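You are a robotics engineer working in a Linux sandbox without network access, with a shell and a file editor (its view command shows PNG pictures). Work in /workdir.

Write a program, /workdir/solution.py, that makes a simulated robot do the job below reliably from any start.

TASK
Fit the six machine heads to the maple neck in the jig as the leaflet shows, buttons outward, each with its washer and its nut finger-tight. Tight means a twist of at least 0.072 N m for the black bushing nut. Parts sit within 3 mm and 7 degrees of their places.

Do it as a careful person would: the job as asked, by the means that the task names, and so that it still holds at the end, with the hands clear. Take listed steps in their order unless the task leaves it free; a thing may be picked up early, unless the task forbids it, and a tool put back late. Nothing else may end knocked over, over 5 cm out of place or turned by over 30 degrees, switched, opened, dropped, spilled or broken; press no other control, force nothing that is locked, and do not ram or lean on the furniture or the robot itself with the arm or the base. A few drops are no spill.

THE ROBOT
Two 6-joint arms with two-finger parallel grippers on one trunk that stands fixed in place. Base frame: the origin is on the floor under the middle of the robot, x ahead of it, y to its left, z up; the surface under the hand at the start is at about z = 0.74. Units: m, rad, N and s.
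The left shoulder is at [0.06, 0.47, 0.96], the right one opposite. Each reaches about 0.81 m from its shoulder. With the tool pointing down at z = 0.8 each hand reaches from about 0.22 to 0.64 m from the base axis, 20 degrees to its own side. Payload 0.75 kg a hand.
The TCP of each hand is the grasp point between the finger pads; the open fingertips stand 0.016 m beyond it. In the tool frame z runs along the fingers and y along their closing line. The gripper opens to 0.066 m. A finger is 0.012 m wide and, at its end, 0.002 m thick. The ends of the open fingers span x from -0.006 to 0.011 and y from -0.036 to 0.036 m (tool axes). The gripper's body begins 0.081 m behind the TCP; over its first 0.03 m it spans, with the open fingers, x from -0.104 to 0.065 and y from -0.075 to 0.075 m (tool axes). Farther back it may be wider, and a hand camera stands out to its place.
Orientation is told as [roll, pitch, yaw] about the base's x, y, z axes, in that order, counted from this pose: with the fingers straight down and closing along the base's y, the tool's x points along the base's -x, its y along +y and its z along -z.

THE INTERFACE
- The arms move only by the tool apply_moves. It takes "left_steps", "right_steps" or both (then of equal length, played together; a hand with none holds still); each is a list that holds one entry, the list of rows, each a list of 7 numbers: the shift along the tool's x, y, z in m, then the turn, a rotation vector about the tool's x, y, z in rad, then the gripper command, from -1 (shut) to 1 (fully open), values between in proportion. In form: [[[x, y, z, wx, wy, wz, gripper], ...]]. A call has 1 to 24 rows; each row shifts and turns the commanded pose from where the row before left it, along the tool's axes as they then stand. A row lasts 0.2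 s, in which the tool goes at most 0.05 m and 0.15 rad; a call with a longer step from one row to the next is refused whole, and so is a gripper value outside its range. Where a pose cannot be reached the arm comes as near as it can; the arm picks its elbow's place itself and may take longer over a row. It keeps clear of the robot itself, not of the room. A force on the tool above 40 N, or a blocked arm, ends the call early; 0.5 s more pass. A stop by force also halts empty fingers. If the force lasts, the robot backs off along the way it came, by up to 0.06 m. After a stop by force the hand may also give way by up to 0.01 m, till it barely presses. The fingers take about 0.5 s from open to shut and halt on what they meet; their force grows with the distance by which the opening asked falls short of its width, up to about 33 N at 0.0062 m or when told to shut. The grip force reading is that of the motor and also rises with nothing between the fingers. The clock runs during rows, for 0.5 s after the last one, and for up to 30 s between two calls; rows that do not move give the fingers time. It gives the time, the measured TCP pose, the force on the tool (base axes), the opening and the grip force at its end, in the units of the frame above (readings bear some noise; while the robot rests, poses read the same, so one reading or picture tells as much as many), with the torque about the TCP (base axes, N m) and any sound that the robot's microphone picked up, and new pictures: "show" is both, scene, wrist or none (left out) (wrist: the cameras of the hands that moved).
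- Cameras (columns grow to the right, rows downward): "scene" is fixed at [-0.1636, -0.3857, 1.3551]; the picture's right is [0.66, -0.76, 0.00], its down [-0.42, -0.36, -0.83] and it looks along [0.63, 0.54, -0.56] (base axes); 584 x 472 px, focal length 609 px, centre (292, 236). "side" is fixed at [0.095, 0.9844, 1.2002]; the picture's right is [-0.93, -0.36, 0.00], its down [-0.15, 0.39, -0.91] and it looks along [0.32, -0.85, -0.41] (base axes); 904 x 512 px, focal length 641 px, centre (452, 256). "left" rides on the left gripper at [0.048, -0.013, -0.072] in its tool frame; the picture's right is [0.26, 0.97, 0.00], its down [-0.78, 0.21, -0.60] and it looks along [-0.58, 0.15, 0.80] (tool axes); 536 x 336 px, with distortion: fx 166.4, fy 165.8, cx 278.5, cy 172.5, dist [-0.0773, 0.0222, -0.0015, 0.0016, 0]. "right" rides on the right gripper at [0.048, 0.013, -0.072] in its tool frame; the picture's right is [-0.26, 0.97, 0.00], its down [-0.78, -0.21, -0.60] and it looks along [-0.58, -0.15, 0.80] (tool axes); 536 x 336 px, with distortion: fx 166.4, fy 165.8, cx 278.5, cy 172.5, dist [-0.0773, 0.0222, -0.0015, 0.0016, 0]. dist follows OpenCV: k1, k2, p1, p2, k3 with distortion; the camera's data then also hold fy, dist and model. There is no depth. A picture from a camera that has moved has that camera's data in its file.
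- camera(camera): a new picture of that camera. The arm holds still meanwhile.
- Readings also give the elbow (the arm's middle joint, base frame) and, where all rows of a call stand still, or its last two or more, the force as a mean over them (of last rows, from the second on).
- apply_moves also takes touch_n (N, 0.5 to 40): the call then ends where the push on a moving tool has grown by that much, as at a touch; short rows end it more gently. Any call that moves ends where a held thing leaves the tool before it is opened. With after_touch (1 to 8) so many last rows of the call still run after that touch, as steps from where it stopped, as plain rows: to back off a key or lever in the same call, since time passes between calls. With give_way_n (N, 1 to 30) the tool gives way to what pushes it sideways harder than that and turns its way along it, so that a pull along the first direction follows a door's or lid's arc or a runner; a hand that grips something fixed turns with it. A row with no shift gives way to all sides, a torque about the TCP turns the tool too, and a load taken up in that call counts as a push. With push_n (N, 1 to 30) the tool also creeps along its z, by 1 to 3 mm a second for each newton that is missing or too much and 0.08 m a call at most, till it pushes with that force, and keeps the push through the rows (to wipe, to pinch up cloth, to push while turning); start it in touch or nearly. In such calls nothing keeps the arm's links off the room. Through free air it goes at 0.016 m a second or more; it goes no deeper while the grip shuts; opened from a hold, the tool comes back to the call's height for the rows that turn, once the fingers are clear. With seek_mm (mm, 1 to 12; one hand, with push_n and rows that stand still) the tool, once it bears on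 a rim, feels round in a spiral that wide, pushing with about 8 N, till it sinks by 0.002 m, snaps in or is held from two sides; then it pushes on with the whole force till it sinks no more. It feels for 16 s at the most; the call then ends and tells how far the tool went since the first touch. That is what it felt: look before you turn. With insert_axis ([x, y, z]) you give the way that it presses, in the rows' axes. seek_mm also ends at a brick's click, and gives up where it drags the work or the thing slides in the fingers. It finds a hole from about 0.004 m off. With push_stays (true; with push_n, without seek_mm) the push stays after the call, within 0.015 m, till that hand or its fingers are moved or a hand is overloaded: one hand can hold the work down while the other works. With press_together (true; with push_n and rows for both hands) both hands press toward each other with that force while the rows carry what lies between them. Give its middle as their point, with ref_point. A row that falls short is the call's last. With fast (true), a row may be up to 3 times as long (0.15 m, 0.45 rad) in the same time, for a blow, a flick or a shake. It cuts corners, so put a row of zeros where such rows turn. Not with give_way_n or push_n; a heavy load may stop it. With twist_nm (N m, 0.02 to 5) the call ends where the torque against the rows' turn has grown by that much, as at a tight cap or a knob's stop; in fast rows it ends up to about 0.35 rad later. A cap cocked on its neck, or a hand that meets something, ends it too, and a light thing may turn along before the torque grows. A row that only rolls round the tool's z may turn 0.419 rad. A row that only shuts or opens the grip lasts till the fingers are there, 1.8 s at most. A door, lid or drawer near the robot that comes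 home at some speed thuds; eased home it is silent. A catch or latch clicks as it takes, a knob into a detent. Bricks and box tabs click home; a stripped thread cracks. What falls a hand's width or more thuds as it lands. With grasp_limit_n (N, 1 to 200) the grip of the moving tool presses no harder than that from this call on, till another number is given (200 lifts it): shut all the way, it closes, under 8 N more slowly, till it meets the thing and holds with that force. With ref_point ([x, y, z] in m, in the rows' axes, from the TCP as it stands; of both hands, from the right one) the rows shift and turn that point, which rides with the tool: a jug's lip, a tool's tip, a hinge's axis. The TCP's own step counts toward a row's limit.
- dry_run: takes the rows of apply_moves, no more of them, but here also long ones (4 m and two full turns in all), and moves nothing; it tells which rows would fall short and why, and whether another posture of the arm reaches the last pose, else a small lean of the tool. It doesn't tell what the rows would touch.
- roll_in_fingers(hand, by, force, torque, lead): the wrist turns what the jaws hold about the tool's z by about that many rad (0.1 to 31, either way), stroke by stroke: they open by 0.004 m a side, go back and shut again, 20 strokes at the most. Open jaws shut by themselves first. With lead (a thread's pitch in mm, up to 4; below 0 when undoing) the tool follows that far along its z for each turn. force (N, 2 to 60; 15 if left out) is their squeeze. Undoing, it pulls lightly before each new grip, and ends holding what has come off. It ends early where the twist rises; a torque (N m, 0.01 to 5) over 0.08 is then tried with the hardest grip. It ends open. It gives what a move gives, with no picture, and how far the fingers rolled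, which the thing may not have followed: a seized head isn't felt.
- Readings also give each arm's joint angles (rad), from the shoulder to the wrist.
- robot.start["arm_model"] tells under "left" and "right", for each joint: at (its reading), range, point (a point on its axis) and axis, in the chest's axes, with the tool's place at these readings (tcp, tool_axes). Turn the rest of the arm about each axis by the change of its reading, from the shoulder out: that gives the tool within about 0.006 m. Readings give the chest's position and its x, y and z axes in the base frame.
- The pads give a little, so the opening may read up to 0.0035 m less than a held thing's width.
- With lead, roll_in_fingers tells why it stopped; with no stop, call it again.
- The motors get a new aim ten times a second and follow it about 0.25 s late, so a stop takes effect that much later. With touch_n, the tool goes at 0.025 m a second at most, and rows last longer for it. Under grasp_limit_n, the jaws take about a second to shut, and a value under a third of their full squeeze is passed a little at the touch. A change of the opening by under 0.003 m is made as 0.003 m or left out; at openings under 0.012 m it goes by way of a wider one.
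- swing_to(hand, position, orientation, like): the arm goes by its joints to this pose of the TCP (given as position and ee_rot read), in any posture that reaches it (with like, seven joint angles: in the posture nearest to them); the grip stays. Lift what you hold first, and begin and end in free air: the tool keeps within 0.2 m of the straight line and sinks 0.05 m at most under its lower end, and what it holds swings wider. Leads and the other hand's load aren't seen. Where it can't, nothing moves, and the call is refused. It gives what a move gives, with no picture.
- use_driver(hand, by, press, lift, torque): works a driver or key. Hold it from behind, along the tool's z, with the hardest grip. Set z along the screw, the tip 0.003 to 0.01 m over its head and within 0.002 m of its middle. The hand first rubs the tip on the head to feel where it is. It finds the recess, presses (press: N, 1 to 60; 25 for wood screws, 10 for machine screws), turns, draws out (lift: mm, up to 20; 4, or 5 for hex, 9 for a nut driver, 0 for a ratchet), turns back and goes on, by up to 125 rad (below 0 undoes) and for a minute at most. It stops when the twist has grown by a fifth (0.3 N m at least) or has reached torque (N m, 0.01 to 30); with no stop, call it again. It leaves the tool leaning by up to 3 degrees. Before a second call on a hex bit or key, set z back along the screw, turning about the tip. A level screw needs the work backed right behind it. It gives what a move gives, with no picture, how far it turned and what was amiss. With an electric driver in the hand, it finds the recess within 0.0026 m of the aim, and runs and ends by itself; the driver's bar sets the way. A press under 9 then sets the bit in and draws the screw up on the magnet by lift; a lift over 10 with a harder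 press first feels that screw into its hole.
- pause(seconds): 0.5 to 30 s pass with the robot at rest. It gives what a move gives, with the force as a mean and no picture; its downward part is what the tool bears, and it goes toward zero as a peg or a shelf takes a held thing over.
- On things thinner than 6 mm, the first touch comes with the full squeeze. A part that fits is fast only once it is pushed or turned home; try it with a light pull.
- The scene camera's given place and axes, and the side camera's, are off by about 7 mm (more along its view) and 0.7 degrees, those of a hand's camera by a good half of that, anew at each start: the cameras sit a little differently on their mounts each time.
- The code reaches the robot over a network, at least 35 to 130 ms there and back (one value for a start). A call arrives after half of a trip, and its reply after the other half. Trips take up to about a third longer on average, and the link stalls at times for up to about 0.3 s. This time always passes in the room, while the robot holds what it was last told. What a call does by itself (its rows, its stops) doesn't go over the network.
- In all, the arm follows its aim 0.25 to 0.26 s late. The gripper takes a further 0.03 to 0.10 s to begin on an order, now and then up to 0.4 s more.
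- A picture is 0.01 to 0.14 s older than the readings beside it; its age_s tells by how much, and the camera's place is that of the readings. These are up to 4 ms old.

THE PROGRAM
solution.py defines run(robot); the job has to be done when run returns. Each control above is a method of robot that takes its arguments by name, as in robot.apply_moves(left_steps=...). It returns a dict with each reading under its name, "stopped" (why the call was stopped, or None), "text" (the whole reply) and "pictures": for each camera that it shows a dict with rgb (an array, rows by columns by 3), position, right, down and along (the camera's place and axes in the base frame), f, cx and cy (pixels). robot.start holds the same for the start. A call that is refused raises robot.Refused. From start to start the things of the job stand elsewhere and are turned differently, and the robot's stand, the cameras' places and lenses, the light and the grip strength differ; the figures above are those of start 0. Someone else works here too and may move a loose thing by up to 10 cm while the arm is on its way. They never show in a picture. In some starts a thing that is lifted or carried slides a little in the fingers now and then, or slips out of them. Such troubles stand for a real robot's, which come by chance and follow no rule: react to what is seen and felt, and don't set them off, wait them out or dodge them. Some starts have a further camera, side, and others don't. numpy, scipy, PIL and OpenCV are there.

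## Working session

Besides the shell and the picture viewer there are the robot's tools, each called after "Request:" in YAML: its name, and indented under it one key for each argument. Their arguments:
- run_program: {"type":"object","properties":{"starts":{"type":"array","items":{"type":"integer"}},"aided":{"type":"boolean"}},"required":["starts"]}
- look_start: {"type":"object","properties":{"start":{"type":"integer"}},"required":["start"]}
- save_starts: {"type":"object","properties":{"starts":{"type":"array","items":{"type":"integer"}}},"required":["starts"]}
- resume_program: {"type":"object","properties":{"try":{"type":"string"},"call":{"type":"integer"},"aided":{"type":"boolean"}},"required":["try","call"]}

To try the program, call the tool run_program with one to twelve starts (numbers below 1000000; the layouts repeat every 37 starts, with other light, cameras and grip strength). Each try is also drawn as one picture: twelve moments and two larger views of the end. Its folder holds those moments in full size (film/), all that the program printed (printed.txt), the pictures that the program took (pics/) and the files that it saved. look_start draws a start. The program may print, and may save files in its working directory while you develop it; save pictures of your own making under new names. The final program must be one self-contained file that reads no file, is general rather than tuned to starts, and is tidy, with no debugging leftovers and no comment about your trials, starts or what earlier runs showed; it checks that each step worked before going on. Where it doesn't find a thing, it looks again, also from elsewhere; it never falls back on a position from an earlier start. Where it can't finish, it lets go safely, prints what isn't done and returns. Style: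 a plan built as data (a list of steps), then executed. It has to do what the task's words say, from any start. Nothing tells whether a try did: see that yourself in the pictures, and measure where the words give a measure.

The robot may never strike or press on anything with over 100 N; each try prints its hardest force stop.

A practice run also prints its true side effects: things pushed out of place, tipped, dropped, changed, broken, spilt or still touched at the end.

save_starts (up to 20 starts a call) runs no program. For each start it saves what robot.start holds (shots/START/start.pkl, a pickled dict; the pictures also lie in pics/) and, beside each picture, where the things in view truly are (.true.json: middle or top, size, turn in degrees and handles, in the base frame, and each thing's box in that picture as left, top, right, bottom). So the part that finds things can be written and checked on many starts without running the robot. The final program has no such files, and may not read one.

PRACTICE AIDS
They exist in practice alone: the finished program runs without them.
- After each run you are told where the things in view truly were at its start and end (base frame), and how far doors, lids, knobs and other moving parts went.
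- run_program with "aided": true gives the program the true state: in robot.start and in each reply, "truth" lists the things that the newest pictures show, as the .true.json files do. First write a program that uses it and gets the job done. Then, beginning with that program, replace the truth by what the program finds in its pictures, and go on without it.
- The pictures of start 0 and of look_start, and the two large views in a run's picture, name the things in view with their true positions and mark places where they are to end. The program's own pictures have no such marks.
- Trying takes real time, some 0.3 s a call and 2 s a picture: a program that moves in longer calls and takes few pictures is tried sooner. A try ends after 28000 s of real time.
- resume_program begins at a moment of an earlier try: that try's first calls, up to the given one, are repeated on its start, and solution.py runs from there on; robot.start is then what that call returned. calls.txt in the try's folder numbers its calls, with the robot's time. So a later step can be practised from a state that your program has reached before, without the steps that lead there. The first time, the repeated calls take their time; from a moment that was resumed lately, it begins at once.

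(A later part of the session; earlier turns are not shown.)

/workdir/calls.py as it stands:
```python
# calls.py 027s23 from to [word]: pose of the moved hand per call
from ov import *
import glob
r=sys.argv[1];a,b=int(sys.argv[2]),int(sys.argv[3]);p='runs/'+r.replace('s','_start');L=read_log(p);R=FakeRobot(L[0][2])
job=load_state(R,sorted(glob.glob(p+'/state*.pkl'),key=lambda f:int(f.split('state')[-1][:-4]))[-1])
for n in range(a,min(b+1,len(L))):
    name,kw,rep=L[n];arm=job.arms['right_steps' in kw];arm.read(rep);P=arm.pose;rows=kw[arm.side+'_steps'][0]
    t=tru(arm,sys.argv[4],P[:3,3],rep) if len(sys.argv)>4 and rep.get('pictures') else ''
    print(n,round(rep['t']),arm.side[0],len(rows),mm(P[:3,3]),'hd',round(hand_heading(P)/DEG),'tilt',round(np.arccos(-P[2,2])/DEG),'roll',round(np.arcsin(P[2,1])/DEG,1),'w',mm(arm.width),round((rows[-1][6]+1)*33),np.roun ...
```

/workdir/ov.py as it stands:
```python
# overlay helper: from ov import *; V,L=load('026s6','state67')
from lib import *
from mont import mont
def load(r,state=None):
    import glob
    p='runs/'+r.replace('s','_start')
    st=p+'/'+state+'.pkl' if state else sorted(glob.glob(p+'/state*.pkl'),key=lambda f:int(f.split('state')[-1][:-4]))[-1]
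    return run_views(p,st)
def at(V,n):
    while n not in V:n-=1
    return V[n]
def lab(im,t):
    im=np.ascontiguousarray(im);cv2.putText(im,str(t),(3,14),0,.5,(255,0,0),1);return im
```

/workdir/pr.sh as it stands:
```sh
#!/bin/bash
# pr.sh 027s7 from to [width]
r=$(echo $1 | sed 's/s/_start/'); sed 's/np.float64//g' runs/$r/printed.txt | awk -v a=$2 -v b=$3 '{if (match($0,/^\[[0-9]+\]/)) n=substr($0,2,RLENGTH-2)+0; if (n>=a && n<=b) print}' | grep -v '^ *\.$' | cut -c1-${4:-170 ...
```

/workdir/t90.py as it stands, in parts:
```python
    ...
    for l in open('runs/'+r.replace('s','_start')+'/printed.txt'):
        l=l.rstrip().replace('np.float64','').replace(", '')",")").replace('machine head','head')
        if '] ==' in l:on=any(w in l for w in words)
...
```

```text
                                                                                                                                                                                                                                                                                                                                                                                                                                                                                                                                                                                                                                                                                                                                                                                                                                                                                                                                                                                                                                                                                                                                                                                                                                                                                                                                                                                                                                                                                                                                                                                                                                                                         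                                                                                                                                                                                                                                                                                                                                                                                                       .

start 96: the program ran to its end; ended at 3365 s after 1839 calls; force stops 0; side effects: none; picture: runs/035_start96/film.png
truly, at the start (base frame, m): maple guitar neck middle [0.622, 0.248, 0.753], turned -91.0 degrees; black machine head middle [0.477, 0.654, 0.763], turned 135.0 degrees; steel washer middle [0.401, 0.173, 0.741], turned 108.0 degrees; black machine head middle [0.38, 0.444, 0.763], turned -78.0 degrees; steel washer middle [0.437, 0.197, 0.741], turned 90.0 degrees; black machine head middle [0.359, 0.379, 0.763], turned -148.0 degrees; steel washer middle [0.363, 0.132, 0.741], turned 91.0 degrees; black machine head middle [0.402, 0.509, 0.763], turned -99.0 degrees; steel washer middle [0.387, -0.042, 0.741], turned 63.0 degrees; black machine head middle [0.385, 0.321, 0.763], turned -89.0 degrees; steel washer middle [0.418, -0.104, 0.741], turned 94.0 degrees; black machine head middle [0.428, 0.256, 0.763], turned -88.0 degrees; steel washer middle [0.326, -0.119, 0.741], turned 70.0 degrees; black bushing nut middle [0.319, 0.529, 0.743], turned 75.0 degrees; black bushing nut middle [0.353, 0.253, 0.743], turned 1.0 degrees; black bushing nut middle [0.337, 0.21, 0.743], turned 29.0 degrees
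truly, at the end (base frame, m): maple guitar neck middle [0.513, 0.245, 0.778], turned -90.0 degrees; black machine head middle [0.55, -0.037, 0.775], turned -92.0 degrees; steel washer middle [0.49, 0.006, 0.78], turned 53.0 degrees; black machine head middle [0.474, -0.037, 0.775], turned 89.0 degrees; black machine head middle [0.55, 0.005, 0.775], turned -91.0 degrees; steel washer middle [0.491, 0.048, 0.78], turned -20.0 degrees; black machine head middle [0.474, 0.006, 0.775], turned 90.0 degrees; black machine head middle [0.474, 0.048, 0.775], turned 89.0 degrees; steel washer middle [0.49, -0.037, 0.78], turned -41.0 degrees; black machine head middle [0.549, 0.047, 0.775], turned -92.0 degrees; steel washer middle [0.534, 0.006, 0.78], turned 110.0 degrees; black bushing nut middle [0.49, -0.037, 0.784], turned -95.0 degrees; black bushing nut middle [0.534, 0.048, 0.784], turned -81.0 degrees; black bushing nut middle [0.489, 0.006, 0.784], turned 28.0 degrees; black bushing nut middle [0.49, 0.047, 0.784], turned -169.0 degrees; black bushing nut middle [0.534, -0.037, 0.784], turned -120.0 degrees
, -1.4] [13.2] [13.2, 13.3, 13.4, 14.0] 0.27 ([-14.5, 2.4, 44.6], 28.0, 0)
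[1831]   6.13 40 55 [-1.2, 0.3, -1.5] [-1.2, 0.3, -1.5] [-0.6, 0.3, -1.1] [13.7] [14.2, 14.6] 0.21 ([-14.5, 2.4, 44.6], 28.0, 0)
[1834]   on post nut [-0.5, 0.7, 40.2] 39 0.73 ([-14.5, 2.4, 44.6], 28.0, 0)
[1834]   on post nut [0.1, 0.7, 45.9] 38 0.41 ([-14.5, 2.4, 44.6], 28.0, 0)
 3355 s  tighten nut 6: done
[1834] == stand clear 3355 real 4839
 3365 s  stand clear: done
All six machine heads are fitted.
[1839] cpu 77
                                                                                                                                                                                                                                                                                                                                                                                                                                                                                                                                                                                                                                                                                                                                                                                                                                                                                                                                                                                                                                                                                                                                                                                                                                                                                                                                                                                                                                                                                                                                                                                                                                                                                                                                                                                                                                                                                                                                                                                                                                                         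                       .

start 94: the program ran to its end; ended at 3228 s after 1502 calls; force stops 0; side effects: none; picture: runs/035_start94/film.png
truly, at the start (base frame, m): maple guitar neck middle [0.534, 0.248, 0.753], turned -87.0 degrees; black machine head middle [0.262, 0.639, 0.763], turned 104.0 degrees; steel washer middle [0.221, 0.241, 0.741], turned 69.0 degrees; black machine head middle [0.265, 0.484, 0.763], turned 85.0 degrees; steel washer middle [0.305, 0.02, 0.741], turned 101.0 degrees; black machine head middle [0.318, 0.432, 0.763], turned 90.0 degrees; steel washer middle [0.333, 0.072, 0.741], turned 65.0 degrees; black machine head middle [0.279, 0.282, 0.763], turned -75.0 degrees; steel washer middle [0.345, 0.116, 0.741], turned 86.0 degrees; black machine head middle [0.351, 0.59, 0.763], turned 109.0 degrees; steel washer middle [0.282, -0.043, 0.741], turned 81.0 degrees; black machine head middle [0.309, 0.183, 0.763], turned 61.0 degrees; steel washer middle [0.238, -0.095, 0.745], turned 101.0 degrees; black bushing nut middle [0.301, 0.118, 0.743], turned -127.0 degrees; black bushing nut middle [0.344, 0.308, 0.743], turned 51.0 degrees; black bushing nut middle [0.323, 0.233, 0.743], turned 10.0 degrees
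truly, at the end (base frame, m): maple guitar neck middle [0.412, 0.245, 0.778], turned -90.0 degrees; black machine head middle [0.45, 0.004, 0.775], turned -92.0 degrees; steel washer middle [0.39, 0.047, 0.78], turned -160.0 degrees; black machine head middle [0.374, 0.048, 0.775], turned 87.0 degrees; steel washer middle [0.434, 0.004, 0.78], turned 105.0 degrees; black machine head middle [0.374, -0.036, 0.775], turned 87.0 degrees; steel washer middle [0.39, -0.037, 0.78], turned -158.0 degrees; black machine head middle [0.449, 0.046, 0.775], turned -93.0 degrees; steel washer middle [0.433, 0.047, 0.78], turned 49.0 degrees; black machine head middle [0.45, -0.038, 0.775], turned -93.0 degrees; steel washer middle [0.434, -0.037, 0.78], turned 57.0 degrees; black machine head middle [0.374, 0.006, 0.775], turned 87.0 degrees; steel washer middle [0.39, 0.005, 0.78], turned -20.0 degrees; black bushing nut middle [0.434, 0.005, 0.784], turned -145.0 degrees; black bushing nut middle [0.39, 0.047, 0.784], turned 164.0 degrees; black bushing nut middle [0.434, 0.047, 0.784], turned -13.0 degrees
.7] [13.3] [13.3, 13.3, 13.6, 14.2] 0.33 ([-22.7, 45.7, 42.9], 165.0, 0)
[1495]   6.15 39 46 [-0.3, 0.0, -2.4] [0.1, 0.7, -0.9] [0.2, 0.0, -0.5] [13.9] [14.5] 0.23 ([-22.7, 45.7, 42.9], 164.0, 0)
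[1498]   on post nut [-0.6, -0.5, 40.3] 10 0.88 ([-22.7, 45.7, 42.9], 164.0, 0)
[1498]   on post nut [-1.7, -0.7, 45.4] 21 0.64 ([-22.7, 45.7, 42.9], 164.0, 0)
 3220 s  tighten nut 6: done
[1498] == stand clear 3220 real 4572
 3228 s  stand clear: done
All six machine heads are fitted.
[1502] cpu 174
                                                                                                                                                                                                                                                                                                                                                                                                                                                                                                                                                                                                                                                                                                                                                                                                                                                                                                                                                                                                                                                                                                                                                                                                                                                                                                                                                                                                                                                                                                                                                                                                                                                                                                                                                                                                                                                                                                                                                                                                                                                                                .

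start 77: the program ran to its end; ended at 2984 s after 1536 calls; force stops 0; side effects: none; picture: runs/035_start77/film.png
truly, at the start (base frame, m): maple guitar neck middle [0.575, 0.27, 0.753], turned -91.0 degrees; black machine head middle [0.346, 0.545, 0.763], turned 55.0 degrees; steel washer middle [0.34, 0.199, 0.741], turned 124.0 degrees; black machine head middle [0.37, 0.408, 0.763], turned -167.0 degrees; steel washer middle [0.291, 0.174, 0.741], turned 77.0 degrees; black machine head middle [0.279, 0.451, 0.763], turned -26.0 degrees; steel washer middle [0.298, 0.095, 0.749], turned 93.0 degrees; black machine head middle [0.299, 0.27, 0.763], turned 19.0 degrees; steel washer middle [0.268, -0.022, 0.741], turned 88.0 degrees; black machine head middle [0.375, 0.316, 0.763], turned 25.0 degrees; steel washer middle [0.436, -0.167, 0.741], turned 51.0 degrees; black machine head middle [0.364, 0.126, 0.763], turned 173.0 degrees; steel washer middle [0.299, -0.114, 0.749], turned 92.0 degrees; black bushing nut middle [0.373, -0.13, 0.743], turned 127.0 degrees; black bushing nut middle [0.369, 0.052, 0.743], turned 99.0 degrees; black bushing nut middle [0.379, -0.035, 0.743], turned 18.0 degrees
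truly, at the end (base frame, m): maple guitar neck middle [0.463, 0.194, 0.778], turned -90.0 degrees; black machine head middle [0.499, -0.087, 0.775], turned -90.0 degrees; steel washer middle [0.483, -0.002, 0.78], turned 74.0 degrees; black machine head middle [0.425, -0.045, 0.775], turned 88.0 degrees; steel washer middle [0.44, -0.045, 0.78], turned 17.0 degrees; black machine head middle [0.425, -0.087, 0.775], turned 88.0 degrees; steel washer middle [0.44, -0.003, 0.78], turned 32.0 degrees; black machine head middle [0.424, -0.002, 0.775], turned 87.0 degrees; steel washer middle [0.484, -0.045, 0.78], turned 127.0 degrees; black machine head middle [0.499, -0.046, 0.775], turned -91.0 degrees; steel washer middle [0.483, -0.087, 0.78], turned 81.0 degrees; black machine head middle [0.499, -0.003, 0.775], turned -91.0 degrees; steel washer middle [0.44, -0.087, 0.78], turned 110.0 degrees; black bushing nut middle [0.44, -0.087, 0.784], turned 132.0 degrees; black bushing nut middle [0.484, -0.045, 0.784], turned 73.0 degrees; black bushing nut middle [0.44, -0.003, 0.784], turned -35.0 degrees
13.5] [13.5, 13.5, 14.0, 14.5] 0.21 ([-23.5, 39.1, 44.4], -35.0, 0)
[1528]   6.18 22 37 [-1.4, -0.1, 0.0] [-1.4, -0.1, 0.0] [-0.6, 0.1, -0.1] [14.0] [14.5, 15.0] 0.19 ([-23.5, 39.1, 44.4], -35.0, 0)
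[1531]   on post nut [-0.7, 0.0, 40.2] 48 0.77 ([-23.5, 39.1, 44.4], -35.0, 0)
[1531]   on post nut [-0.3, 0.1, 45.9] 47 0.39 ([-23.5, 39.1, 44.4], -35.0, 0)
 2975 s  tighten nut 6: done
[1531] == stand clear 2975 real 4296
 2984 s  stand clear: done
All six machine heads are fitted.
[1536] cpu 67
                                                                                                                                                                                                                                                                                                                                                                                                                                                                                                                                                                                                                                                                                                                                                                                                                                                                                                                                                                                                                                                                                                                                                                                                                                                                                                                                                                                                                                                                                                                                                                                                                                                                                                                                                                                                                                                                                                                                                                                                                                                                                .

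start 85: the program ran to its end; ended at 3601 s after 1913 calls; force stops 0; side effects: none; picture: runs/035_start85/film.png
truly, at the start (base frame, m): maple guitar neck middle [0.655, 0.178, 0.753], turned -89.0 degrees; black machine head middle [0.365, 0.586, 0.763], turned 80.0 degrees; steel washer middle [0.334, 0.181, 0.741], turned 109.0 degrees; black machine head middle [0.422, 0.353, 0.763], turned -1.0 degrees; steel washer middle [0.347, 0.104, 0.749], turned 88.0 degrees; black machine head middle [0.405, 0.104, 0.763], turned 27.0 degrees; steel washer middle [0.347, 0.047, 0.749], turned 85.0 degrees; black machine head middle [0.401, 0.263, 0.763], turned -103.0 degrees; steel washer middle [0.335, -0.025, 0.741], turned 89.0 degrees; black machine head middle [0.346, 0.329, 0.763], turned 88.0 degrees; steel washer middle [0.44, -0.14, 0.741], turned 102.0 degrees; black machine head middle [0.396, 0.002, 0.763], turned -163.0 degrees; steel washer middle [0.402, -0.107, 0.741], turned 90.0 degrees; black bushing nut middle [0.586, 0.308, 0.743], turned -21.0 degrees; black bushing nut middle [0.396, 0.176, 0.743], turned 96.0 degrees; black bushing nut middle [0.406, -0.07, 0.743], turned 81.0 degrees
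truly, at the end (base frame, m): maple guitar neck middle [0.511, 0.194, 0.778], turned -90.0 degrees; black machine head middle [0.474, -0.002, 0.775], turned 89.0 degrees; steel washer middle [0.534, -0.002, 0.78], turned 153.0 degrees; black machine head middle [0.55, -0.087, 0.775], turned -92.0 degrees; steel washer middle [0.489, -0.002, 0.78], turned 24.0 degrees; black machine head middle [0.549, -0.045, 0.775], turned -92.0 degrees; steel washer middle [0.491, -0.087, 0.78], turned -79.0 degrees; black machine head middle [0.474, -0.044, 0.775], turned 87.0 degrees; steel washer middle [0.49, -0.045, 0.78], turned 167.0 degrees; black machine head middle [0.474, -0.086, 0.775], turned 87.0 degrees; steel washer middle [0.534, -0.045, 0.78], turned 109.0 degrees; black machine head middle [0.549, -0.003, 0.775], turned -91.0 degrees; steel washer middle [0.534, -0.087, 0.78], turned 45.0 degrees; black bushing nut middle [0.534, -0.045, 0.784], turned -171.0 degrees; black bushing nut middle [0.49, -0.087, 0.784], turned 75.0 degrees; black bushing nut middle [0.534, -0.087, 0.784], turned 71.0 degrees
 [13.3] [13.3, 13.3, 13.4, 14.1] 0.21 ([24.1, 6.5, 43.1], -171.0, 0)
[1905]   6.03 39 53 [-0.1, -0.1, -0.8] [-0.1, -0.1, -0.8] [-1.1, 0.4, -0.6] [13.9] [14.4, 14.8] 0.08 ([24.1, 6.5, 43.1], -171.0, 0)
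[1908]   on post nut [-0.5, 0.5, 40.1] 41 0.66 ([24.1, 6.5, 43.1], -171.0, 0)
[1908]   on post nut [-0.2, -0.1, 45.8] 8 0.33 ([24.1, 6.5, 43.1], -171.0, 0)
 3591 s  tighten nut 6: done
[1908] == stand clear 3591 real 5327
 3601 s  stand clear: done
All six machine heads are fitted.
[1913] cpu 83
                                                                                                                                                                                                                                                                                                                                                                                                                                                                                                                                                                                                                                                                                                                                                                                                                                                                                                                                                                                                                                                                                                                                                                                                                                                                                                                                                                                                                                                                                                                                                                                                                                                                                                                                                                                                                                                                                                                                                                                                                                                                                .

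start 86: the program ran to its end; ended at 3199 s after 1664 calls; force stops 0; side effects: none; picture: runs/035_start86/film.png
truly, at the start (base frame, m): maple guitar neck middle [0.637, 0.219, 0.753], turned -86.0 degrees; black machine head middle [0.388, 0.482, 0.763], turned -94.0 degrees; steel washer middle [0.323, 0.146, 0.741], turned 82.0 degrees; black machine head middle [0.405, 0.29, 0.763], turned -25.0 degrees; steel washer middle [0.345, 0.101, 0.741], turned 96.0 degrees; black machine head middle [0.431, 0.149, 0.763], turned 159.0 degrees; steel washer middle [0.346, -0.041, 0.749], turned 91.0 degrees; black machine head middle [0.437, 0.217, 0.763], turned -58.0 degrees; steel washer middle [0.418, -0.122, 0.741], turned 93.0 degrees; black machine head middle [0.402, 0.063, 0.763], turned -162.0 degrees; steel washer middle [0.428, -0.163, 0.741], turned 118.0 degrees; black machine head middle [0.362, 0.379, 0.763], turned 37.0 degrees; steel washer middle [0.464, -0.241, 0.741], turned 119.0 degrees; black bushing nut middle [0.395, -0.054, 0.743], turned 23.0 degrees; black bushing nut middle [0.338, -0.236, 0.743], turned -1.0 degrees; black bushing nut middle [0.352, 0.294, 0.743], turned 173.0 degrees
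truly, at the end (base frame, m): maple guitar neck middle [0.511, 0.145, 0.778], turned -90.0 degrees; black machine head middle [0.474, -0.094, 0.775], turned 87.0 degrees; steel washer middle [0.49, -0.095, 0.78], turned 82.0 degrees; black machine head middle [0.55, -0.138, 0.775], turned -93.0 degrees; steel washer middle [0.491, -0.137, 0.78], turned 85.0 degrees; black machine head middle [0.474, -0.052, 0.775], turned 87.0 degrees; steel washer middle [0.49, -0.053, 0.78], turned 134.0 degrees; black machine head middle [0.55, -0.095, 0.775], turned -92.0 degrees; steel washer middle [0.534, -0.052, 0.78], turned 171.0 degrees; black machine head middle [0.549, -0.053, 0.775], turned -92.0 degrees; steel washer middle [0.534, -0.095, 0.78], turned 103.0 degrees; black machine head middle [0.475, -0.137, 0.775], turned 90.0 degrees; steel washer middle [0.534, -0.137, 0.78], turned -157.0 degrees; black bushing nut middle [0.534, -0.137, 0.784], turned 6.0 degrees; black bushing nut middle [0.491, -0.137, 0.784], turned 11.0 degrees; black bushing nut middle [0.49, -0.053, 0.784], turned 23.0 degrees
, 0.1, -0.6] [0.2, 1.1, -0.6] [14.0] [14.6] 0.21 ([-21.9, 47.9, 43.7], 24.0, 0)
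[1656]   6.14 0 7 [1.7, 0.0, 0.2] [0.1, 0.1, -1.3] [0.5, -0.4, -1.4] [14.0] [14.6] 0.31 ([-21.9, 47.9, 43.7], 23.0, 0)
[1659]   on post nut [0.4, -0.2, 40.4] -6 0.74 ([-21.9, 47.9, 43.7], 23.0, 0)
[1659]   on post nut [-0.4, -0.4, 45.8] 42 0.42 ([-21.9, 47.9, 43.7], 23.0, 0)
 3190 s  tighten nut 6: done
[1659] == stand clear 3190 real 4554
 3199 s  stand clear: done
All six machine heads are fitted.
[1664] cpu 102
                                                                                                                                                                                                                                                                                                                                                                                                                                                                                                                                                                                                                                                                                                                                                                                                                                                                                                                                                                                                                                                                                                                                                                                                                                                                                                                                                                                                                                                                                                                                                                                                                                                                                                                                                                                                                                                                                                                                                                                                                                                              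                  .

start 90: the program ran to its end; ended at 3000 s after 1535 calls; force stops 0; side effects: none; picture: runs/035_start90/film.png
truly, at the start (base frame, m): maple guitar neck middle [0.592, 0.256, 0.753], turned -89.0 degrees; black machine head middle [0.322, 0.546, 0.763], turned 11.0 degrees; steel washer middle [0.322, 0.265, 0.741], turned 91.0 degrees; black machine head middle [0.381, 0.319, 0.763], turned 177.0 degrees; steel washer middle [0.341, 0.132, 0.741], turned 52.0 degrees; black machine head middle [0.283, 0.222, 0.763], turned 79.0 degrees; steel washer middle [0.381, 0.132, 0.741], turned 106.0 degrees; black machine head middle [0.387, 0.448, 0.763], turned -171.0 degrees; steel washer middle [0.266, 0.066, 0.741], turned 90.0 degrees; black machine head middle [0.376, -0.02, 0.763], turned 150.0 degrees; steel washer middle [0.281, 0.029, 0.741], turned 95.0 degrees; black machine head middle [0.341, 0.059, 0.763], turned 20.0 degrees; steel washer middle [0.339, -0.141, 0.741], turned 63.0 degrees; black bushing nut middle [0.326, 0.299, 0.743], turned 96.0 degrees; black bushing nut middle [0.337, 0.429, 0.743], turned -171.0 degrees; black bushing nut middle [0.393, 0.26, 0.743], turned 172.0 degrees
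truly, at the end (base frame, m): maple guitar neck middle [0.462, 0.245, 0.778], turned -90.0 degrees; black machine head middle [0.424, 0.048, 0.775], turned 88.0 degrees; steel washer middle [0.44, 0.005, 0.78], turned 152.0 degrees; black machine head middle [0.499, 0.047, 0.775], turned -90.0 degrees; steel washer middle [0.483, 0.047, 0.78], turned 31.0 degrees; black machine head middle [0.424, 0.005, 0.775], turned 90.0 degrees; steel washer middle [0.484, 0.005, 0.78], turned 147.0 degrees; black machine head middle [0.425, -0.036, 0.775], turned 87.0 degrees; steel washer middle [0.44, -0.038, 0.78], turned 126.0 degrees; black machine head middle [0.5, -0.037, 0.775], turned -92.0 degrees; steel washer middle [0.44, 0.047, 0.78], turned -104.0 degrees; black machine head middle [0.5, 0.004, 0.775], turned -92.0 degrees; steel washer middle [0.484, -0.037, 0.78], turned -13.0 degrees; black bushing nut middle [0.44, -0.037, 0.784], turned 145.0 degrees; black bushing nut middle [0.44, 0.005, 0.784], turned -87.0 degrees; black bushing nut middle [0.484, 0.047, 0.784], turned 94.0 degrees
.0, -1.2] [0.2, 0.4, -0.7] [13.4] [14.1] 0.2 ([-24.6, 7.5, 44.4], -87.0, 0)
[1527]   6.15 2 9 [-0.5, -0.9, 0.1] [-0.5, -0.9, 0.1] [-0.6, -0.3, 0.3] [13.8] [14.4] 0.18 ([-24.6, 7.5, 44.4], -87.0, 0)
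[1530]   on post nut [-0.2, -0.1, 40.4] 43 0.75 ([-24.6, 7.5, 44.4], -87.0, 0)
[1530]   on post nut [-1.4, -1.4, 45.3] -12 0.64 ([-24.6, 7.5, 44.4], -87.0, 0)
 2990 s  tighten nut 6: done
[1530] == stand clear 2990 real 4300
 3000 s  stand clear: done
All six machine heads are fitted.
[1535] cpu 75
                                                                                                                                                                                                                                                                                                                                                                                                                                                                                                                                                                                                                                                                                                                                                                                                                                                                                                                                                                                                                                                                                                                                                                                                                                                                                                                                                                                                                                                                                                                                                                                                                                                                                                                                                                                                                                                                                                                                                                                                                                                                                .

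start 93: the program ran to its end; ended at 3369 s after 1752 calls; force stops 0; side effects: none; picture: runs/035_start93/film.png
truly, at the start (base frame, m): maple guitar neck middle [0.642, 0.138, 0.753], turned -92.0 degrees; black machine head middle [0.449, 0.368, 0.763], turned 160.0 degrees; steel washer middle [0.431, 0.117, 0.741], turned 83.0 degrees; black machine head middle [0.339, 0.336, 0.763], turned 23.0 degrees; steel washer middle [0.333, 0.019, 0.741], turned 91.0 degrees; black machine head middle [0.439, 0.55, 0.763], turned -142.0 degrees; steel washer middle [0.391, -0.063, 0.741], turned 104.0 degrees; black machine head middle [0.39, 0.168, 0.763], turned 114.0 degrees; steel washer middle [0.426, -0.164, 0.741], turned 87.0 degrees; black machine head middle [0.33, 0.552, 0.763], turned 63.0 degrees; steel washer middle [0.333, -0.123, 0.741], turned 99.0 degrees; black machine head middle [0.42, 0.028, 0.763], turned -26.0 degrees; steel washer middle [0.354, -0.209, 0.741], turned 110.0 degrees; black bushing nut middle [0.403, 0.303, 0.743], turned 23.0 degrees; black bushing nut middle [0.394, -0.102, 0.743], turned -103.0 degrees; black bushing nut middle [0.355, 0.213, 0.743], turned -119.0 degrees
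truly, at the end (base frame, m): maple guitar neck middle [0.511, 0.145, 0.778], turned -90.0 degrees; black machine head middle [0.474, -0.094, 0.775], turned 87.0 degrees; steel washer middle [0.49, -0.053, 0.78], turned -7.0 degrees; black machine head middle [0.55, -0.138, 0.775], turned -93.0 degrees; steel washer middle [0.49, -0.095, 0.78], turned 21.0 degrees; black machine head middle [0.474, -0.052, 0.775], turned 89.0 degrees; steel washer middle [0.534, -0.137, 0.78], turned 128.0 degrees; black machine head middle [0.474, -0.136, 0.775], turned 88.0 degrees; steel washer middle [0.534, -0.095, 0.78], turned 99.0 degrees; black machine head middle [0.55, -0.096, 0.775], turned -93.0 degrees; steel washer middle [0.49, -0.137, 0.78], turned -23.0 degrees; black machine head middle [0.55, -0.054, 0.775], turned -93.0 degrees; steel washer middle [0.533, -0.053, 0.78], turned -167.0 degrees; black bushing nut middle [0.49, -0.053, 0.784], turned -83.0 degrees; black bushing nut middle [0.534, -0.095, 0.784], turned -119.0 degrees; black bushing nut middle [0.49, -0.095, 0.784], turned -170.0 degrees
.3] [13.3, 13.4, 13.6, 14.1] 0.18 ([-19.4, 54.7, 44.6], -78.0, 0)
[1744]   6.09 39 54 [-0.5, 3.7, 0.6] [-1.0, 0.8, -1.1] [-1.0, -1.0, -0.8] [13.8] [13.9, 14.5] 0.27 ([-19.4, 54.7, 44.6], -83.0, 0)
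[1747]   on post nut [-0.5, -0.6, 40.4] 51 0.57 ([-19.4, 54.7, 44.6], -83.0, 0)
[1747]   on post nut [-0.5, -0.7, 45.6] 24 0.41 ([-19.4, 54.7, 44.6], -83.0, 0)
 3360 s  tighten nut 6: done
[1747] == stand clear 3360 real 4535
 3369 s  stand clear: done
All six machine heads are fitted.
[1752] cpu 98
                                                                                                                                                                                                                                                                                                                                                                                                                                                                                                                                                                                                                                                                                                                                                                                                                                                                                                                                                                                                                                                                                                                                                                                                                                                                                                                                                                                                                                                                                                                                                                                                                                                                                                                                                                                                                                                                                                                                                                                                                                                                                .
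```

```bash
cd /workdir; for s in 81 110 101 99 105 96 94 77 85 86 90 93; do echo "## $s"; grep -a -v '^\[' runs/035_start$s/printed.txt | grep -a -v ': done' | grep -a -v '^  *\.$' | cut -c1-150 | uniq -f2 | head -14; done
```

```text
## 81
  739 s  lay the heel on its rest: the fingers missed the neck
  787 s  lay the heel on its rest: the left arm was stopped: stopped in row 5 (left hand): the force on the tool passed its limit at 40 N (the reading
 1279 s  fit washer 6: the left arm was stopped: stopped in row 3 (left hand): the held thing left the tool; the commanded pose is now the measured on
All six machine heads are fitted.
## 110
  801 s  fit washer 2: the left arm was stopped: stopped in row 1 (left hand): the force on the tool passed its limit at 40 N (the readings are from a
  832 s  fit washer 2: the right arm was stopped: stopped in row 10 (right hand): the held thing left the tool; the commanded pose is now the measured
  921 s  fit washer 3: the fingers missed the washer
  942 s  fit washer 3: the left arm was stopped: stopped in row 3 (left hand): the held thing left the tool; the commanded pose is now the measured on
 1138 s  fit washer 6: the washer does not sit well in the fingers
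 2658 s  start nut 4: the nut is not where it was
 3547 s  tighten nut 5: the right arm was stopped: stopped in row 3 (right hand): the held thing left the tool; the commanded pose is now the measured
 3572 s  start nut 6: no hand reaches [0.1 0.  0. ]
Not done: start nut 6, tighten nut 6
## 101
  784 s  fit washer 2: the fingers missed the washer
  961 s  fit washer 5: the fingers missed the washer
 1032 s  fit washer 5: the right arm was stopped: stopped in row 5 (right hand): the held thing left the tool; the commanded pose is now the measured 
 1090 s  fit washer 6: the fingers missed the washer
 2847 s  start nut 5: the nut does not sit well in the fingers
 2884 s  start nut 5: the nut is not where it was
 2955 s  start nut 5: no nut is found within reach
All six machine heads are fitted.
## 99
All six machine heads are fitted.
## 105
  803 s  fit washer 2: the left arm was stopped: stopped in row 5 (left hand): the held thing left the tool; the commanded pose is now the measured on
  862 s  fit washer 3: the washer is not where it was
All six machine heads are fitted.
## 96
  987 s  fit washer 6: the left arm was stopped: stopped in row 3 (left hand): the held thing left the tool; the commanded pose is now the measured on
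 3018 s  start nut 6: no nut is found within reach
All six machine heads are fitted.
## 94
All six machine heads are fitted.
## 77
All six machine heads are fitted.
## 85
 1005 s  fit washer 3: the right arm was stopped: stopped in row 5 (right hand): the held thing left the tool; the commanded pose is now the measured 
 1122 s  fit washer 5: the fingers missed the washer
All six machine heads are fitted.
## 86
  904 s  fit washer 3: the right arm was stopped: stopped in row 5 (right hand): the held thing left the tool; the commanded pose is now the measured 
 1096 s  fit washer 6: no washer is found within reach
All six machine heads are fitted.
## 90
 1270 s  start nut 2: the nut is not where it was
All six machine heads are fitted.
## 93
  191 s  make room round the jig: the nut is not where it was
  481 s  seat machine head 3: the machine head does not go into its pocket
 1300 s  fit washer 6: the fingers missed the washer
 1365 s  fit washer 6: the right arm was stopped: stopped in row 4 (right hand): the held thing left the tool; the commanded pose is now the measured 
All six machine heads are fitted.
```

```bash
cd /workdir && grep -a -n 'survey\|looked round\|aside\|LOST\|carry nut\|hook\|dragged' runs/035_start110/printed.txt | sed 's/np.float64//g' | cut -c1-260 | head -50
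```

```text
7:[39] survey [0, 0, 0] []
154:[363] LOST washer [-84.9, -85.8, 45.9] ([-82.9, -83.0, 0.7], 60.0, 0)
155:[366] looked round [-84.9, -85.8, 45.9] [0, 0, 0] [('sher', [-86.1, -92.4, 0.1], (1.0), '')]
176:[404] looked round [-109.6, 137.9, 0.4] [0, 0, 0] [('nut', [-107.5, 184.0, 0.6], (1.0), ''), ('sher', [-99.8, 134.5, -0.3], (1.0), '')]
188:[414] LOST washer [-96.3, 132.4, 30.3] ([-97.5, 141.9, 0.7], 70.0, 0)
189:[417] looked round [-96.3, 132.4, 30.3] [0, 0, 0] [('sher', [-97.9, 132.9, 0.1], (1.0), '')]
249:[535] aside [-100.0, -0.0, -1.6] 0.0 -45 0
275:[578] carry nut 3.3 right 30 68 -15 [-118.9, 49.7, 0.0] [22.0, -42.0, 40.0]
336:[854] carry nut 4.7 right 36 165 -105 [-198.1, -147.7, 0.1] [22.0, 0.0, 40.0]
399:[1210] carry nut 3.3 left 30 322 15 [-128.3, -43.8, 0.1] [22.0, 42.0, 40.0]
457:[1474] carry nut 4.4 left 36 82 -113 [-107.4, 184.1, 0.7] [-22.0, -42.0, 40.0]
459:[1481] looked round [-107.4, 184.1, 0.7] [0, 0, 0] []
464:[1481] carry nut 4.4 left 36 68 -98 [-83.6, 310.6, -0.1] [-22.0, -42.0, 40.0]
522:[1755] carry nut 3.0 left 30 22 -38 [-96.0, 281.4, -0.1] [-22.0, 0.0, 40.0]
```

```bash
cd /workdir && ./pr.sh 035s110 2005 2036 210 | cut -c1-230 | head -30; python3 calls.py 035s110 2018 2036 nut | cut -c1-200; python3 - <<'E'
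import pickle,numpy as np
import glob
for n in (39,1481,2035):
    try:d=pickle.load(open(f'runs/035_start110/state{n}.pkl','rb'))
    except Exception as e:print(e);continue
    print(n,[(k,np.round(p[:3,3]*1000,1).tolist(),f) for k,p,f in d['loose'] if k=='nut'])
E
```

```text
[2012] == recover 3547 real 5339
 3548 s  recover: done
[2013] == start nut 5 3548 real 5342
 3548 s  start nut 5: done
[2013] == tighten nut 5 3548 real 5342
[2013] strokes 3.0 right 60.0 30 75
[2026]   6.09 0 23 [-0.3, 0.7, -2.2] [0.3, -0.7, -1.0] [-0.8, -0.7, -0.7] [13.1] [13.4, 13.4, 14.1] 0.29 ([-19.5, -32.2, 43.7], -44.0, 0)
[2032]   6.13 17 24 [0.5, -1.5, 2.6] [-0.4, 0.2, 1.1] [0.1, 0.3, 1.3] [13.4] [14.1] 0.15 ([-19.5, -32.2, 43.7], -44.0, 0)
[2035]   on post nut [-0.2, -0.4, 40.2] 3 0.73 ([-19.5, -32.2, 43.7], -44.0, 0)
[2035]   on post nut [0.2, 0.1, 46.4] 2 0.48 ([-19.5, -32.2, 43.7], -44.0, 0)
 3572 s  tighten nut 5: done
[2035] == start nut 6 3572 real 5390
 3572 s  start nut 6: no hand reaches [0.1 0.  0. ]
[2035] == recover 3572 real 5393
 3572 s  recover: done
[2035] == start nut 6 3572 real 5393
 3572 s  start nut 6: no hand reaches [0.1 0.  0. ]
[2035] == recover 3572 real 5395
 3572 s  recover: done
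[2035] == start nut 6 3572 real 5395
 3572 s  start nut 6: no hand reaches [0.1 0.  0. ]
[2035] == recover 3572 real 5397
 3572 s  recover: done
[2035] == start nut 6 3572 real 5397
 3572 s  start nut 6: no hand reaches [0.1 0.  0. ]
[2035] == recover 3572 real 5399
 3572 s  recover: done
[2035] == start nut 6 3572 real 5399
 3572 s  start nut 6: no hand reaches [0.1 0.  0. ]
[2035] == recover 3572 real 5402
2018 3554 r 1 [-21.8, 3.5, 42.5] hd 75 tilt 30 roll -0.1 w 22.7 23 [0.5 2.7 0.9]    
2019 3555 r 1 [-22.2, 2.8, 42.2] hd 75 tilt 30 roll -0.1 w 22.7 23 [-0.2  2.3  0.8]    
2020 3556 r 1 [-20.6, 3.8, 47.6] hd 75 tilt 30 roll -0.4 w 22.7 23 [-0.2  0.6  1. ]    
2021 3557 r 1 [-19.4, 2.9, 46.6] hd 75 tilt 30 roll -0.6 w 22.7 23 [-0.1  1.4 -0.5]    
2022 3558 r 1 [-20.9, 2.4, 43.5] hd 75 tilt 29 roll -0.3 w 22.7 23 [-0.3  1.4 -0.7]    
2023 3559 r 1 [-21.3, 2.7, 43.8] hd 75 tilt 30 roll -0.3 w 13.1 0 [-0.3  0.6 -1.1]    
2024 3560 r 3 [-21.0, 2.4, 43.9] hd 69 tilt 30 roll -0.3 w 13.4 0 [-0.6  0.1 -0.9]    
2025 3561 r 3 [-20.6, 2.5, 43.8] hd 61 tilt 30 roll -0.4 w 13.4 0 [-0.1  0.1 -1.7]    
2026 3563 r 3 [-20.9, 1.8, 43.8] hd 54 tilt 30 roll -0.6 w 14.1 0 [-0.1  0.1 -1.9]    
2027 3564 r 1 [-20.2, 2.0, 44.9] hd 53 tilt 30 roll -0.1 w 23.0 23 [-0.3  3.  -0.3]    
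2028 3564 r 1 [-19.9, 1.2, 47.1] hd 58 tilt 30 roll 0.5 w 23.0 23 [-0.2 -1.7  0.9]    
2029 3565 r 1 [-20.0, 0.8, 42.6] hd 58 tilt 30 roll 0.2 w 23.0 23 [-0.   0.7 -0.7]    
2030 3566 r 1 [-20.7, 2.9, 45.5] hd 58 tilt 30 roll 0.4 w 23.0 23 [-0.3  0.7  1.4]    
2031 3567 r 1 [-20.3, 2.7, 45.7] hd 58 tilt 30 roll -0.1 w 13.4 0 [-0.1 -0.3  0.7]    
2032 3569 r 3 [-19.9, 2.8, 45.8] hd 52 tilt 30 roll -0.5 w 14.1 0 [-0.3  4.4  2.7]    
2033 3570 r 1 [-19.0, 3.4, 46.8] hd 51 tilt 30 roll -0.0 w 23.0 23 [-0.2  2.9  0.5]    
2034 3571 r 3 [-18.9, 4.0, 76.1] hd 51 tilt 30 roll 0.0 w 23.0 23 [0.1 3.7 1.7]    
2035 3572 r 2 [-18.7, 4.0, 76.9] hd 51 tilt 30 roll 0.0 w 23.0 23 [0.1 3.5 1.6] P   ([-19.5, -32.2, 43.7], -44.0, 0)
2036 3591 l 1 [-208.3, 364.9, 263.1] hd 0 tilt 0 roll 0.0 w 23.0 23 [ 0. -0. -0.]    
39 [('nut', [-128.6, -43.6, -0.0], np.float64(0.0)), ('nut', [-82.7, 26.5, -0.2], np.float64(0.0)), ('nut', [-107.6, 183.9, 0.3], np.float64(0.0)), ('nut', [-83.4, 310.3, -0.1], np.float64(0.0)), ('nut', [-119.1, 49.9, 0.2], np.float64(0.0)), ('nut', [-198.1, -147.7, 0.1], np.float64(0.0))]
1481 [('nut', [-83.6, 310.6, -0.1], np.float64(0.0)), ('nut', [-96.0, 281.4, -0.1], np.float64(0.0)), ('nut', [53.9, 11.0, -0.3], np.float64(0.0))]
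2035 [('nut', [53.9, 11.0, -0.3], np.float64(0.0))]
```

```bash
cd /workdir && ./pr.sh 035s110 335 366 200 | cut -c1-220; python3 calls.py 035s110 345 364 washer | cut -c1-220; echo; ./pr.sh 035s81 245 330 200 | cut -c1-220 | grep -v 'seat machine'
```

```text
[338]   hover [-0.7, 0.1, 0.0] 1.0 ([-87.7, -15.0, 0.7], 108.0, 0)
[345]   touch [-0.5, 1.2, 0.9] [-0.  -5.2 -2. ]
[345]   near [0.3, -0.1, -0.0] 0.84
[346]   gripped 0.0 [4.4, -0.9, 1.5] [2.7, 3.1, 2.1]
  801 s  fit washer 2: the left arm was stopped: stopped in row 1 (left hand): the force on the tool passed its limit at 40 N (the readings are from after the stop); the commanded pose is now the meas
[347] == recover 801 real 715
  801 s  recover: done
[347] == fit washer 2 801 real 715
[347] carry washer 3.5 right 36 112 -67 [-90.2, -105.9, 0.1] [22.0, 0.0, 38.0]
[352]   hover [0.2, -0.1, -0.0] 1.0 ([-86.8, -97.0, 0.7], 108.0, 0)
[359]   touch [1.4, 1.2, 0.9] [-0.8 -5.6 -0.6]
[359]   near [-0.0, 0.1, -0.0] 1.0
[360]   gripped 15.7 [5.9, 1.7, 0.4] [6.3, 3.3, -0.3]
  832 s  fit washer 2: the right arm was stopped: stopped in row 10 (right hand): the held thing left the tool; the commanded pose is now the measured one
[362] == recover 832 real 736
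[363] LOST washer [-84.9, -85.8, 45.9] ([-82.9, -83.0, 0.7], 60.0, 0)
[366] looked round [-84.9, -85.8, 45.9] [0, 0, 0] [('sher', [-86.1, -92.4, 0.1], (1.0), '')]
  843 s  recover: done
[366] == fit washer 2 843 real 747
[366] carry washer 3.5 left 36 30 -67 [-98.9, 97.4, -0.2] [22.0, 0.0, 38.0]
345 797 l 2 [-87.3, -23.9, 3.8] hd -22 tilt 36 roll 0.4 w 26.6 27 [-0.  -5.2 -2. ] P   ([-87.7, -15.0, 0.7], 108.0, 0)
346 800 l 1 [-90.5, -27.0, 3.7] hd -23 tilt 36 roll 0.2 w 0.0 0 [ 0.1 -5.  -2.7]    
347 801 l 1 [-87.5, -21.6, 3.8] hd -22 tilt 36 roll 0.9 w 26.6 27 [ 0.5 -1.5 -0.2]  stopped in row 1 (left hand): the force on the tool passed its limit at 40 N (the readings  
348 803 l 7 [-88.5, -22.4, 116.7] hd -23 tilt 36 roll 0.7 w 26.6 27 [-0.3  3.2  1.7]    
349 809 l 24 [-163.5, 327.9, 250.7] hd -2 tilt 6 roll 1.9 w 26.6 27 [ 0.   2.1 -0.7]    
350 810 l 4 [-205.9, 362.9, 262.7] hd 0 tilt 1 roll -0.0 w 26.6 27 [-0.   1.8 -0.8]    
351 816 r 24 [-96.0, -101.4, 109.5] hd 112 tilt 36 roll 0.2 w 27.5 27 [-0.  -1.6  0.8]    
352 818 r 8 [-95.2, -100.2, 28.8] hd 113 tilt 36 roll 0.7 w 27.5 27 [-0.  -1.6  0.7] P   ([-86.8, -97.0, 0.7], 108.0, 0)
353 819 r 2 [-90.7, -100.6, 25.4] hd 113 tilt 36 roll -0.3 w 27.5 27 [ 0.1 -1.8 -0.1]    
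354 820 r 3 [-89.4, -100.0, 14.0] hd 113 tilt 36 roll -0.5 w 27.5 27 [ 0.1 -2.1 -1.1]    
355 822 r 2 [-89.5, -100.1, 9.1] hd 113 tilt 36 roll -0.7 w 27.5 27 [ 0.5 -1.7 -1.1]    
356 822 r 1 [-90.4, -101.1, 8.1] hd 113 tilt 36 roll -0.4 w 27.5 27 [ 0.7 -1.   0.1]    
357 823 r 1 [-92.2, -102.2, 7.6] hd 113 tilt 36 roll 0.2 w 27.5 27 [ 0.1 -0.2  0.1]    
358 824 r 3 [-90.3, -101.1, 4.0] hd 112 tilt 36 roll -0.2 w 27.5 27 [-0.  -2.7  0.4]    
359 826 r 2 [-90.2, -101.1, 3.8] hd 112 tilt 36 roll -0.1 w 27.5 27 [-0.8 -5.6 -0.6] P   ([-86.8, -97.0, 0.7], 108.0, 0)
360 828 r 1 [-89.0, -99.8, 3.6] hd 112 tilt 36 roll -0.2 w 15.7 0 [-0.3 -4.9 -1. ]    
361 829 r 3 [-87.1, -98.4, 47.9] hd 112 tilt 36 roll -0.5 w 15.7 0 [ 0.   3.2 -0. ]    
362 832 r 24 [-85.0, -85.8, 45.9] hd 88 tilt 22 roll 1.3 w 0.0 0 [-0.4  0.  -0.7]  stopped in row 10 (right hand): the held thing left the tool; the commanded pose is now th  
363 834 r 1 [-84.9, -85.8, 45.9] hd 88 tilt 22 roll 1.3 w 23.0 23 [-0.4  0.  -0.6]    
364 835 r 4 [-84.5, -86.6, 97.1] hd 88 tilt 22 roll 1.4 w 23.0 23 [0.1 2.7 1.1]    

[246]   gripped 7.6 [6.0, -0.3, 15.1] [7.8, -0.3, 14.7]
[247]   in hand [-1.9, -0.1, -0.4] [ 1.  3. -1.] 0.69 7.6 [-114.9, 90.9, 12.6] ([-130.3, 86.9, 36.3], 120.0, 0)
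[251]   at seat [-22.3, 0.1, 12.2] 0.62 [0.0, -0.1, 0.5] 7.6 ([-39.2, 1.0, 66.3], 89.0, 3)
[253]     [0.2, 0.3, 5.8, 0.0, 0.1, -0.0] [ 0.1 -0.   0.4] ([-40.2, 3.0, 41.3], 89.0, 3)
[254]     [-0.0, -0.1, 0.8, -0.1, 0.2, -0.0] [-0.8 -2.   0.5] ([-40.2, 3.0, 36.3], 89.0, 3)
[262]   shows machine head [22.0, 42.0] 0.78 ([36.8, 46.1, 35.3], -90.0, 0)
[262]   shows machine head [-22.0, 42.0] 0.74 ([-39.2, 46.0, 35.3], 92.0, 0)
[262]   shows machine head [-22.0, 0.0] 0.78 ([-39.2, 4.0, 35.3], 89.0, 0)
[262] carry machine head 5.5 left 12 19 -57 [-155.3, 473.1, -0.6] [-115.0, 90.0, 0.0]
[265]   hover [0.3, 0.2, -0.0] 0.95 ([-172.7, 473.9, 23.3], 102.0, 0)
[270]   gripped 7.6 [3.1, -0.9, 17.9] [5.2, -1.3, 17.8]
[271]   in hand [-1.2, 0.1, 0.1] [1. 1. 1.] 0.82 7.6 [-155.8, 475.9, 13.7] ([-173.7, 476.9, 38.3], 102.0, 1)
[274]   in hand [-0.0, 0.0, 0.0] [ 0. -0. -0.] 0.89 7.6 [-118.1, 89.8, 38.5] ([-131.3, 104.9, 62.3], 45.0, 1)
[277]   touch [-0.3, 0.9, 0.1] [-0.4 -2.5 -1.4]
[278]   touch [0.2, 0.8, -0.3] [-0.5 -6.  -3.9]
[281] carry machine head 2.3 right 30 22 45 [-114.8, 90.7, -0.0] [-22.0, -42.0, 12.0]
[286]   hover [-0.1, 0.4, 0.0] 0.88 ([-127.3, 105.9, 23.3], 44.0, 0)
[291]   gripped 7.6 [10.3, 1.8, 18.3] [11.3, 1.1, 18.4]
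[292]   in hand [-0.5, -0.0, -0.1] [1. 3. 1.] 0.96 7.6 [-113.8, 91.3, 18.2] ([-126.3, 106.9, 42.3], 43.0, 0)
[297]   at seat [-21.6, -42.0, 12.0] 0.7 [0.0, 0.1, 0.1] 7.6 ([-40.1, -40.0, 68.3], 90.0, 3)
[301]     [-0.1, 0.3, 6.6, 0.3, -0.0, 0.1] [-0.4  0.7 -0.4] ([-39.1, -40.0, 42.3], 90.0, 3)
[302]     [-0.3, -0.7, 0.6, -0.3, 0.2, 0.1] [ 0.2 -2.4 -1.1] ([-39.1, -39.0, 36.3], 89.0, 4)
[310]   shows machine head [22.0, 42.0] 0.82 ([36.8, 46.1, 35.3], -90.0, 0)
[310]   shows machine head [-22.0, 42.0] 0.78 ([-39.2, 46.0, 35.3], 92.0, 0)
[310]   shows machine head [-22.0, 0.0] 0.81 ([-39.2, 4.0, 35.3], 89.0, 0)
[310]   shows machine head [-22.0, -42.0] 0.78 ([-39.1, -37.0, 35.3], 89.0, 0)
[310] == refine the calibration 695 real 642
  695 s  refine the calibration: done
[310] == lay the heel on its rest 695 real 643
[312] neck [126.0, 60.0, 0.0] [126.8, 61.2, -0.6, -3.6, -4.7, 19.9] 1.0
[312] hook 1.1 left 7 42 [156.9, 561.1, 16.0] [-29.9, 0.0, 0.0]
[320]    swoop 4 [2.0, 0.5, 7.9] [-0.2  0.8]
[323]   touch [-0.5, -1.4, -0.8] [-0.3 -4.6 -0.9]
[324]   touch [-0.5, -1.3, -0.8] [-0.1 -4.6 -1.1]
[325]   dragged [2.0, -2.3, 3.3] [0.7 2.6 0.4]
[328] neck [127.0, 60.0, 0.0] [126.4, 60.3, -0.4, -5.0, -4.8, 62.6] 1.0
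[328] hold 2.24 0.52 0 18
[330] hover [1.5, -0.1, 0.3, 1.1, -0.2, -3.2] 0.98
```

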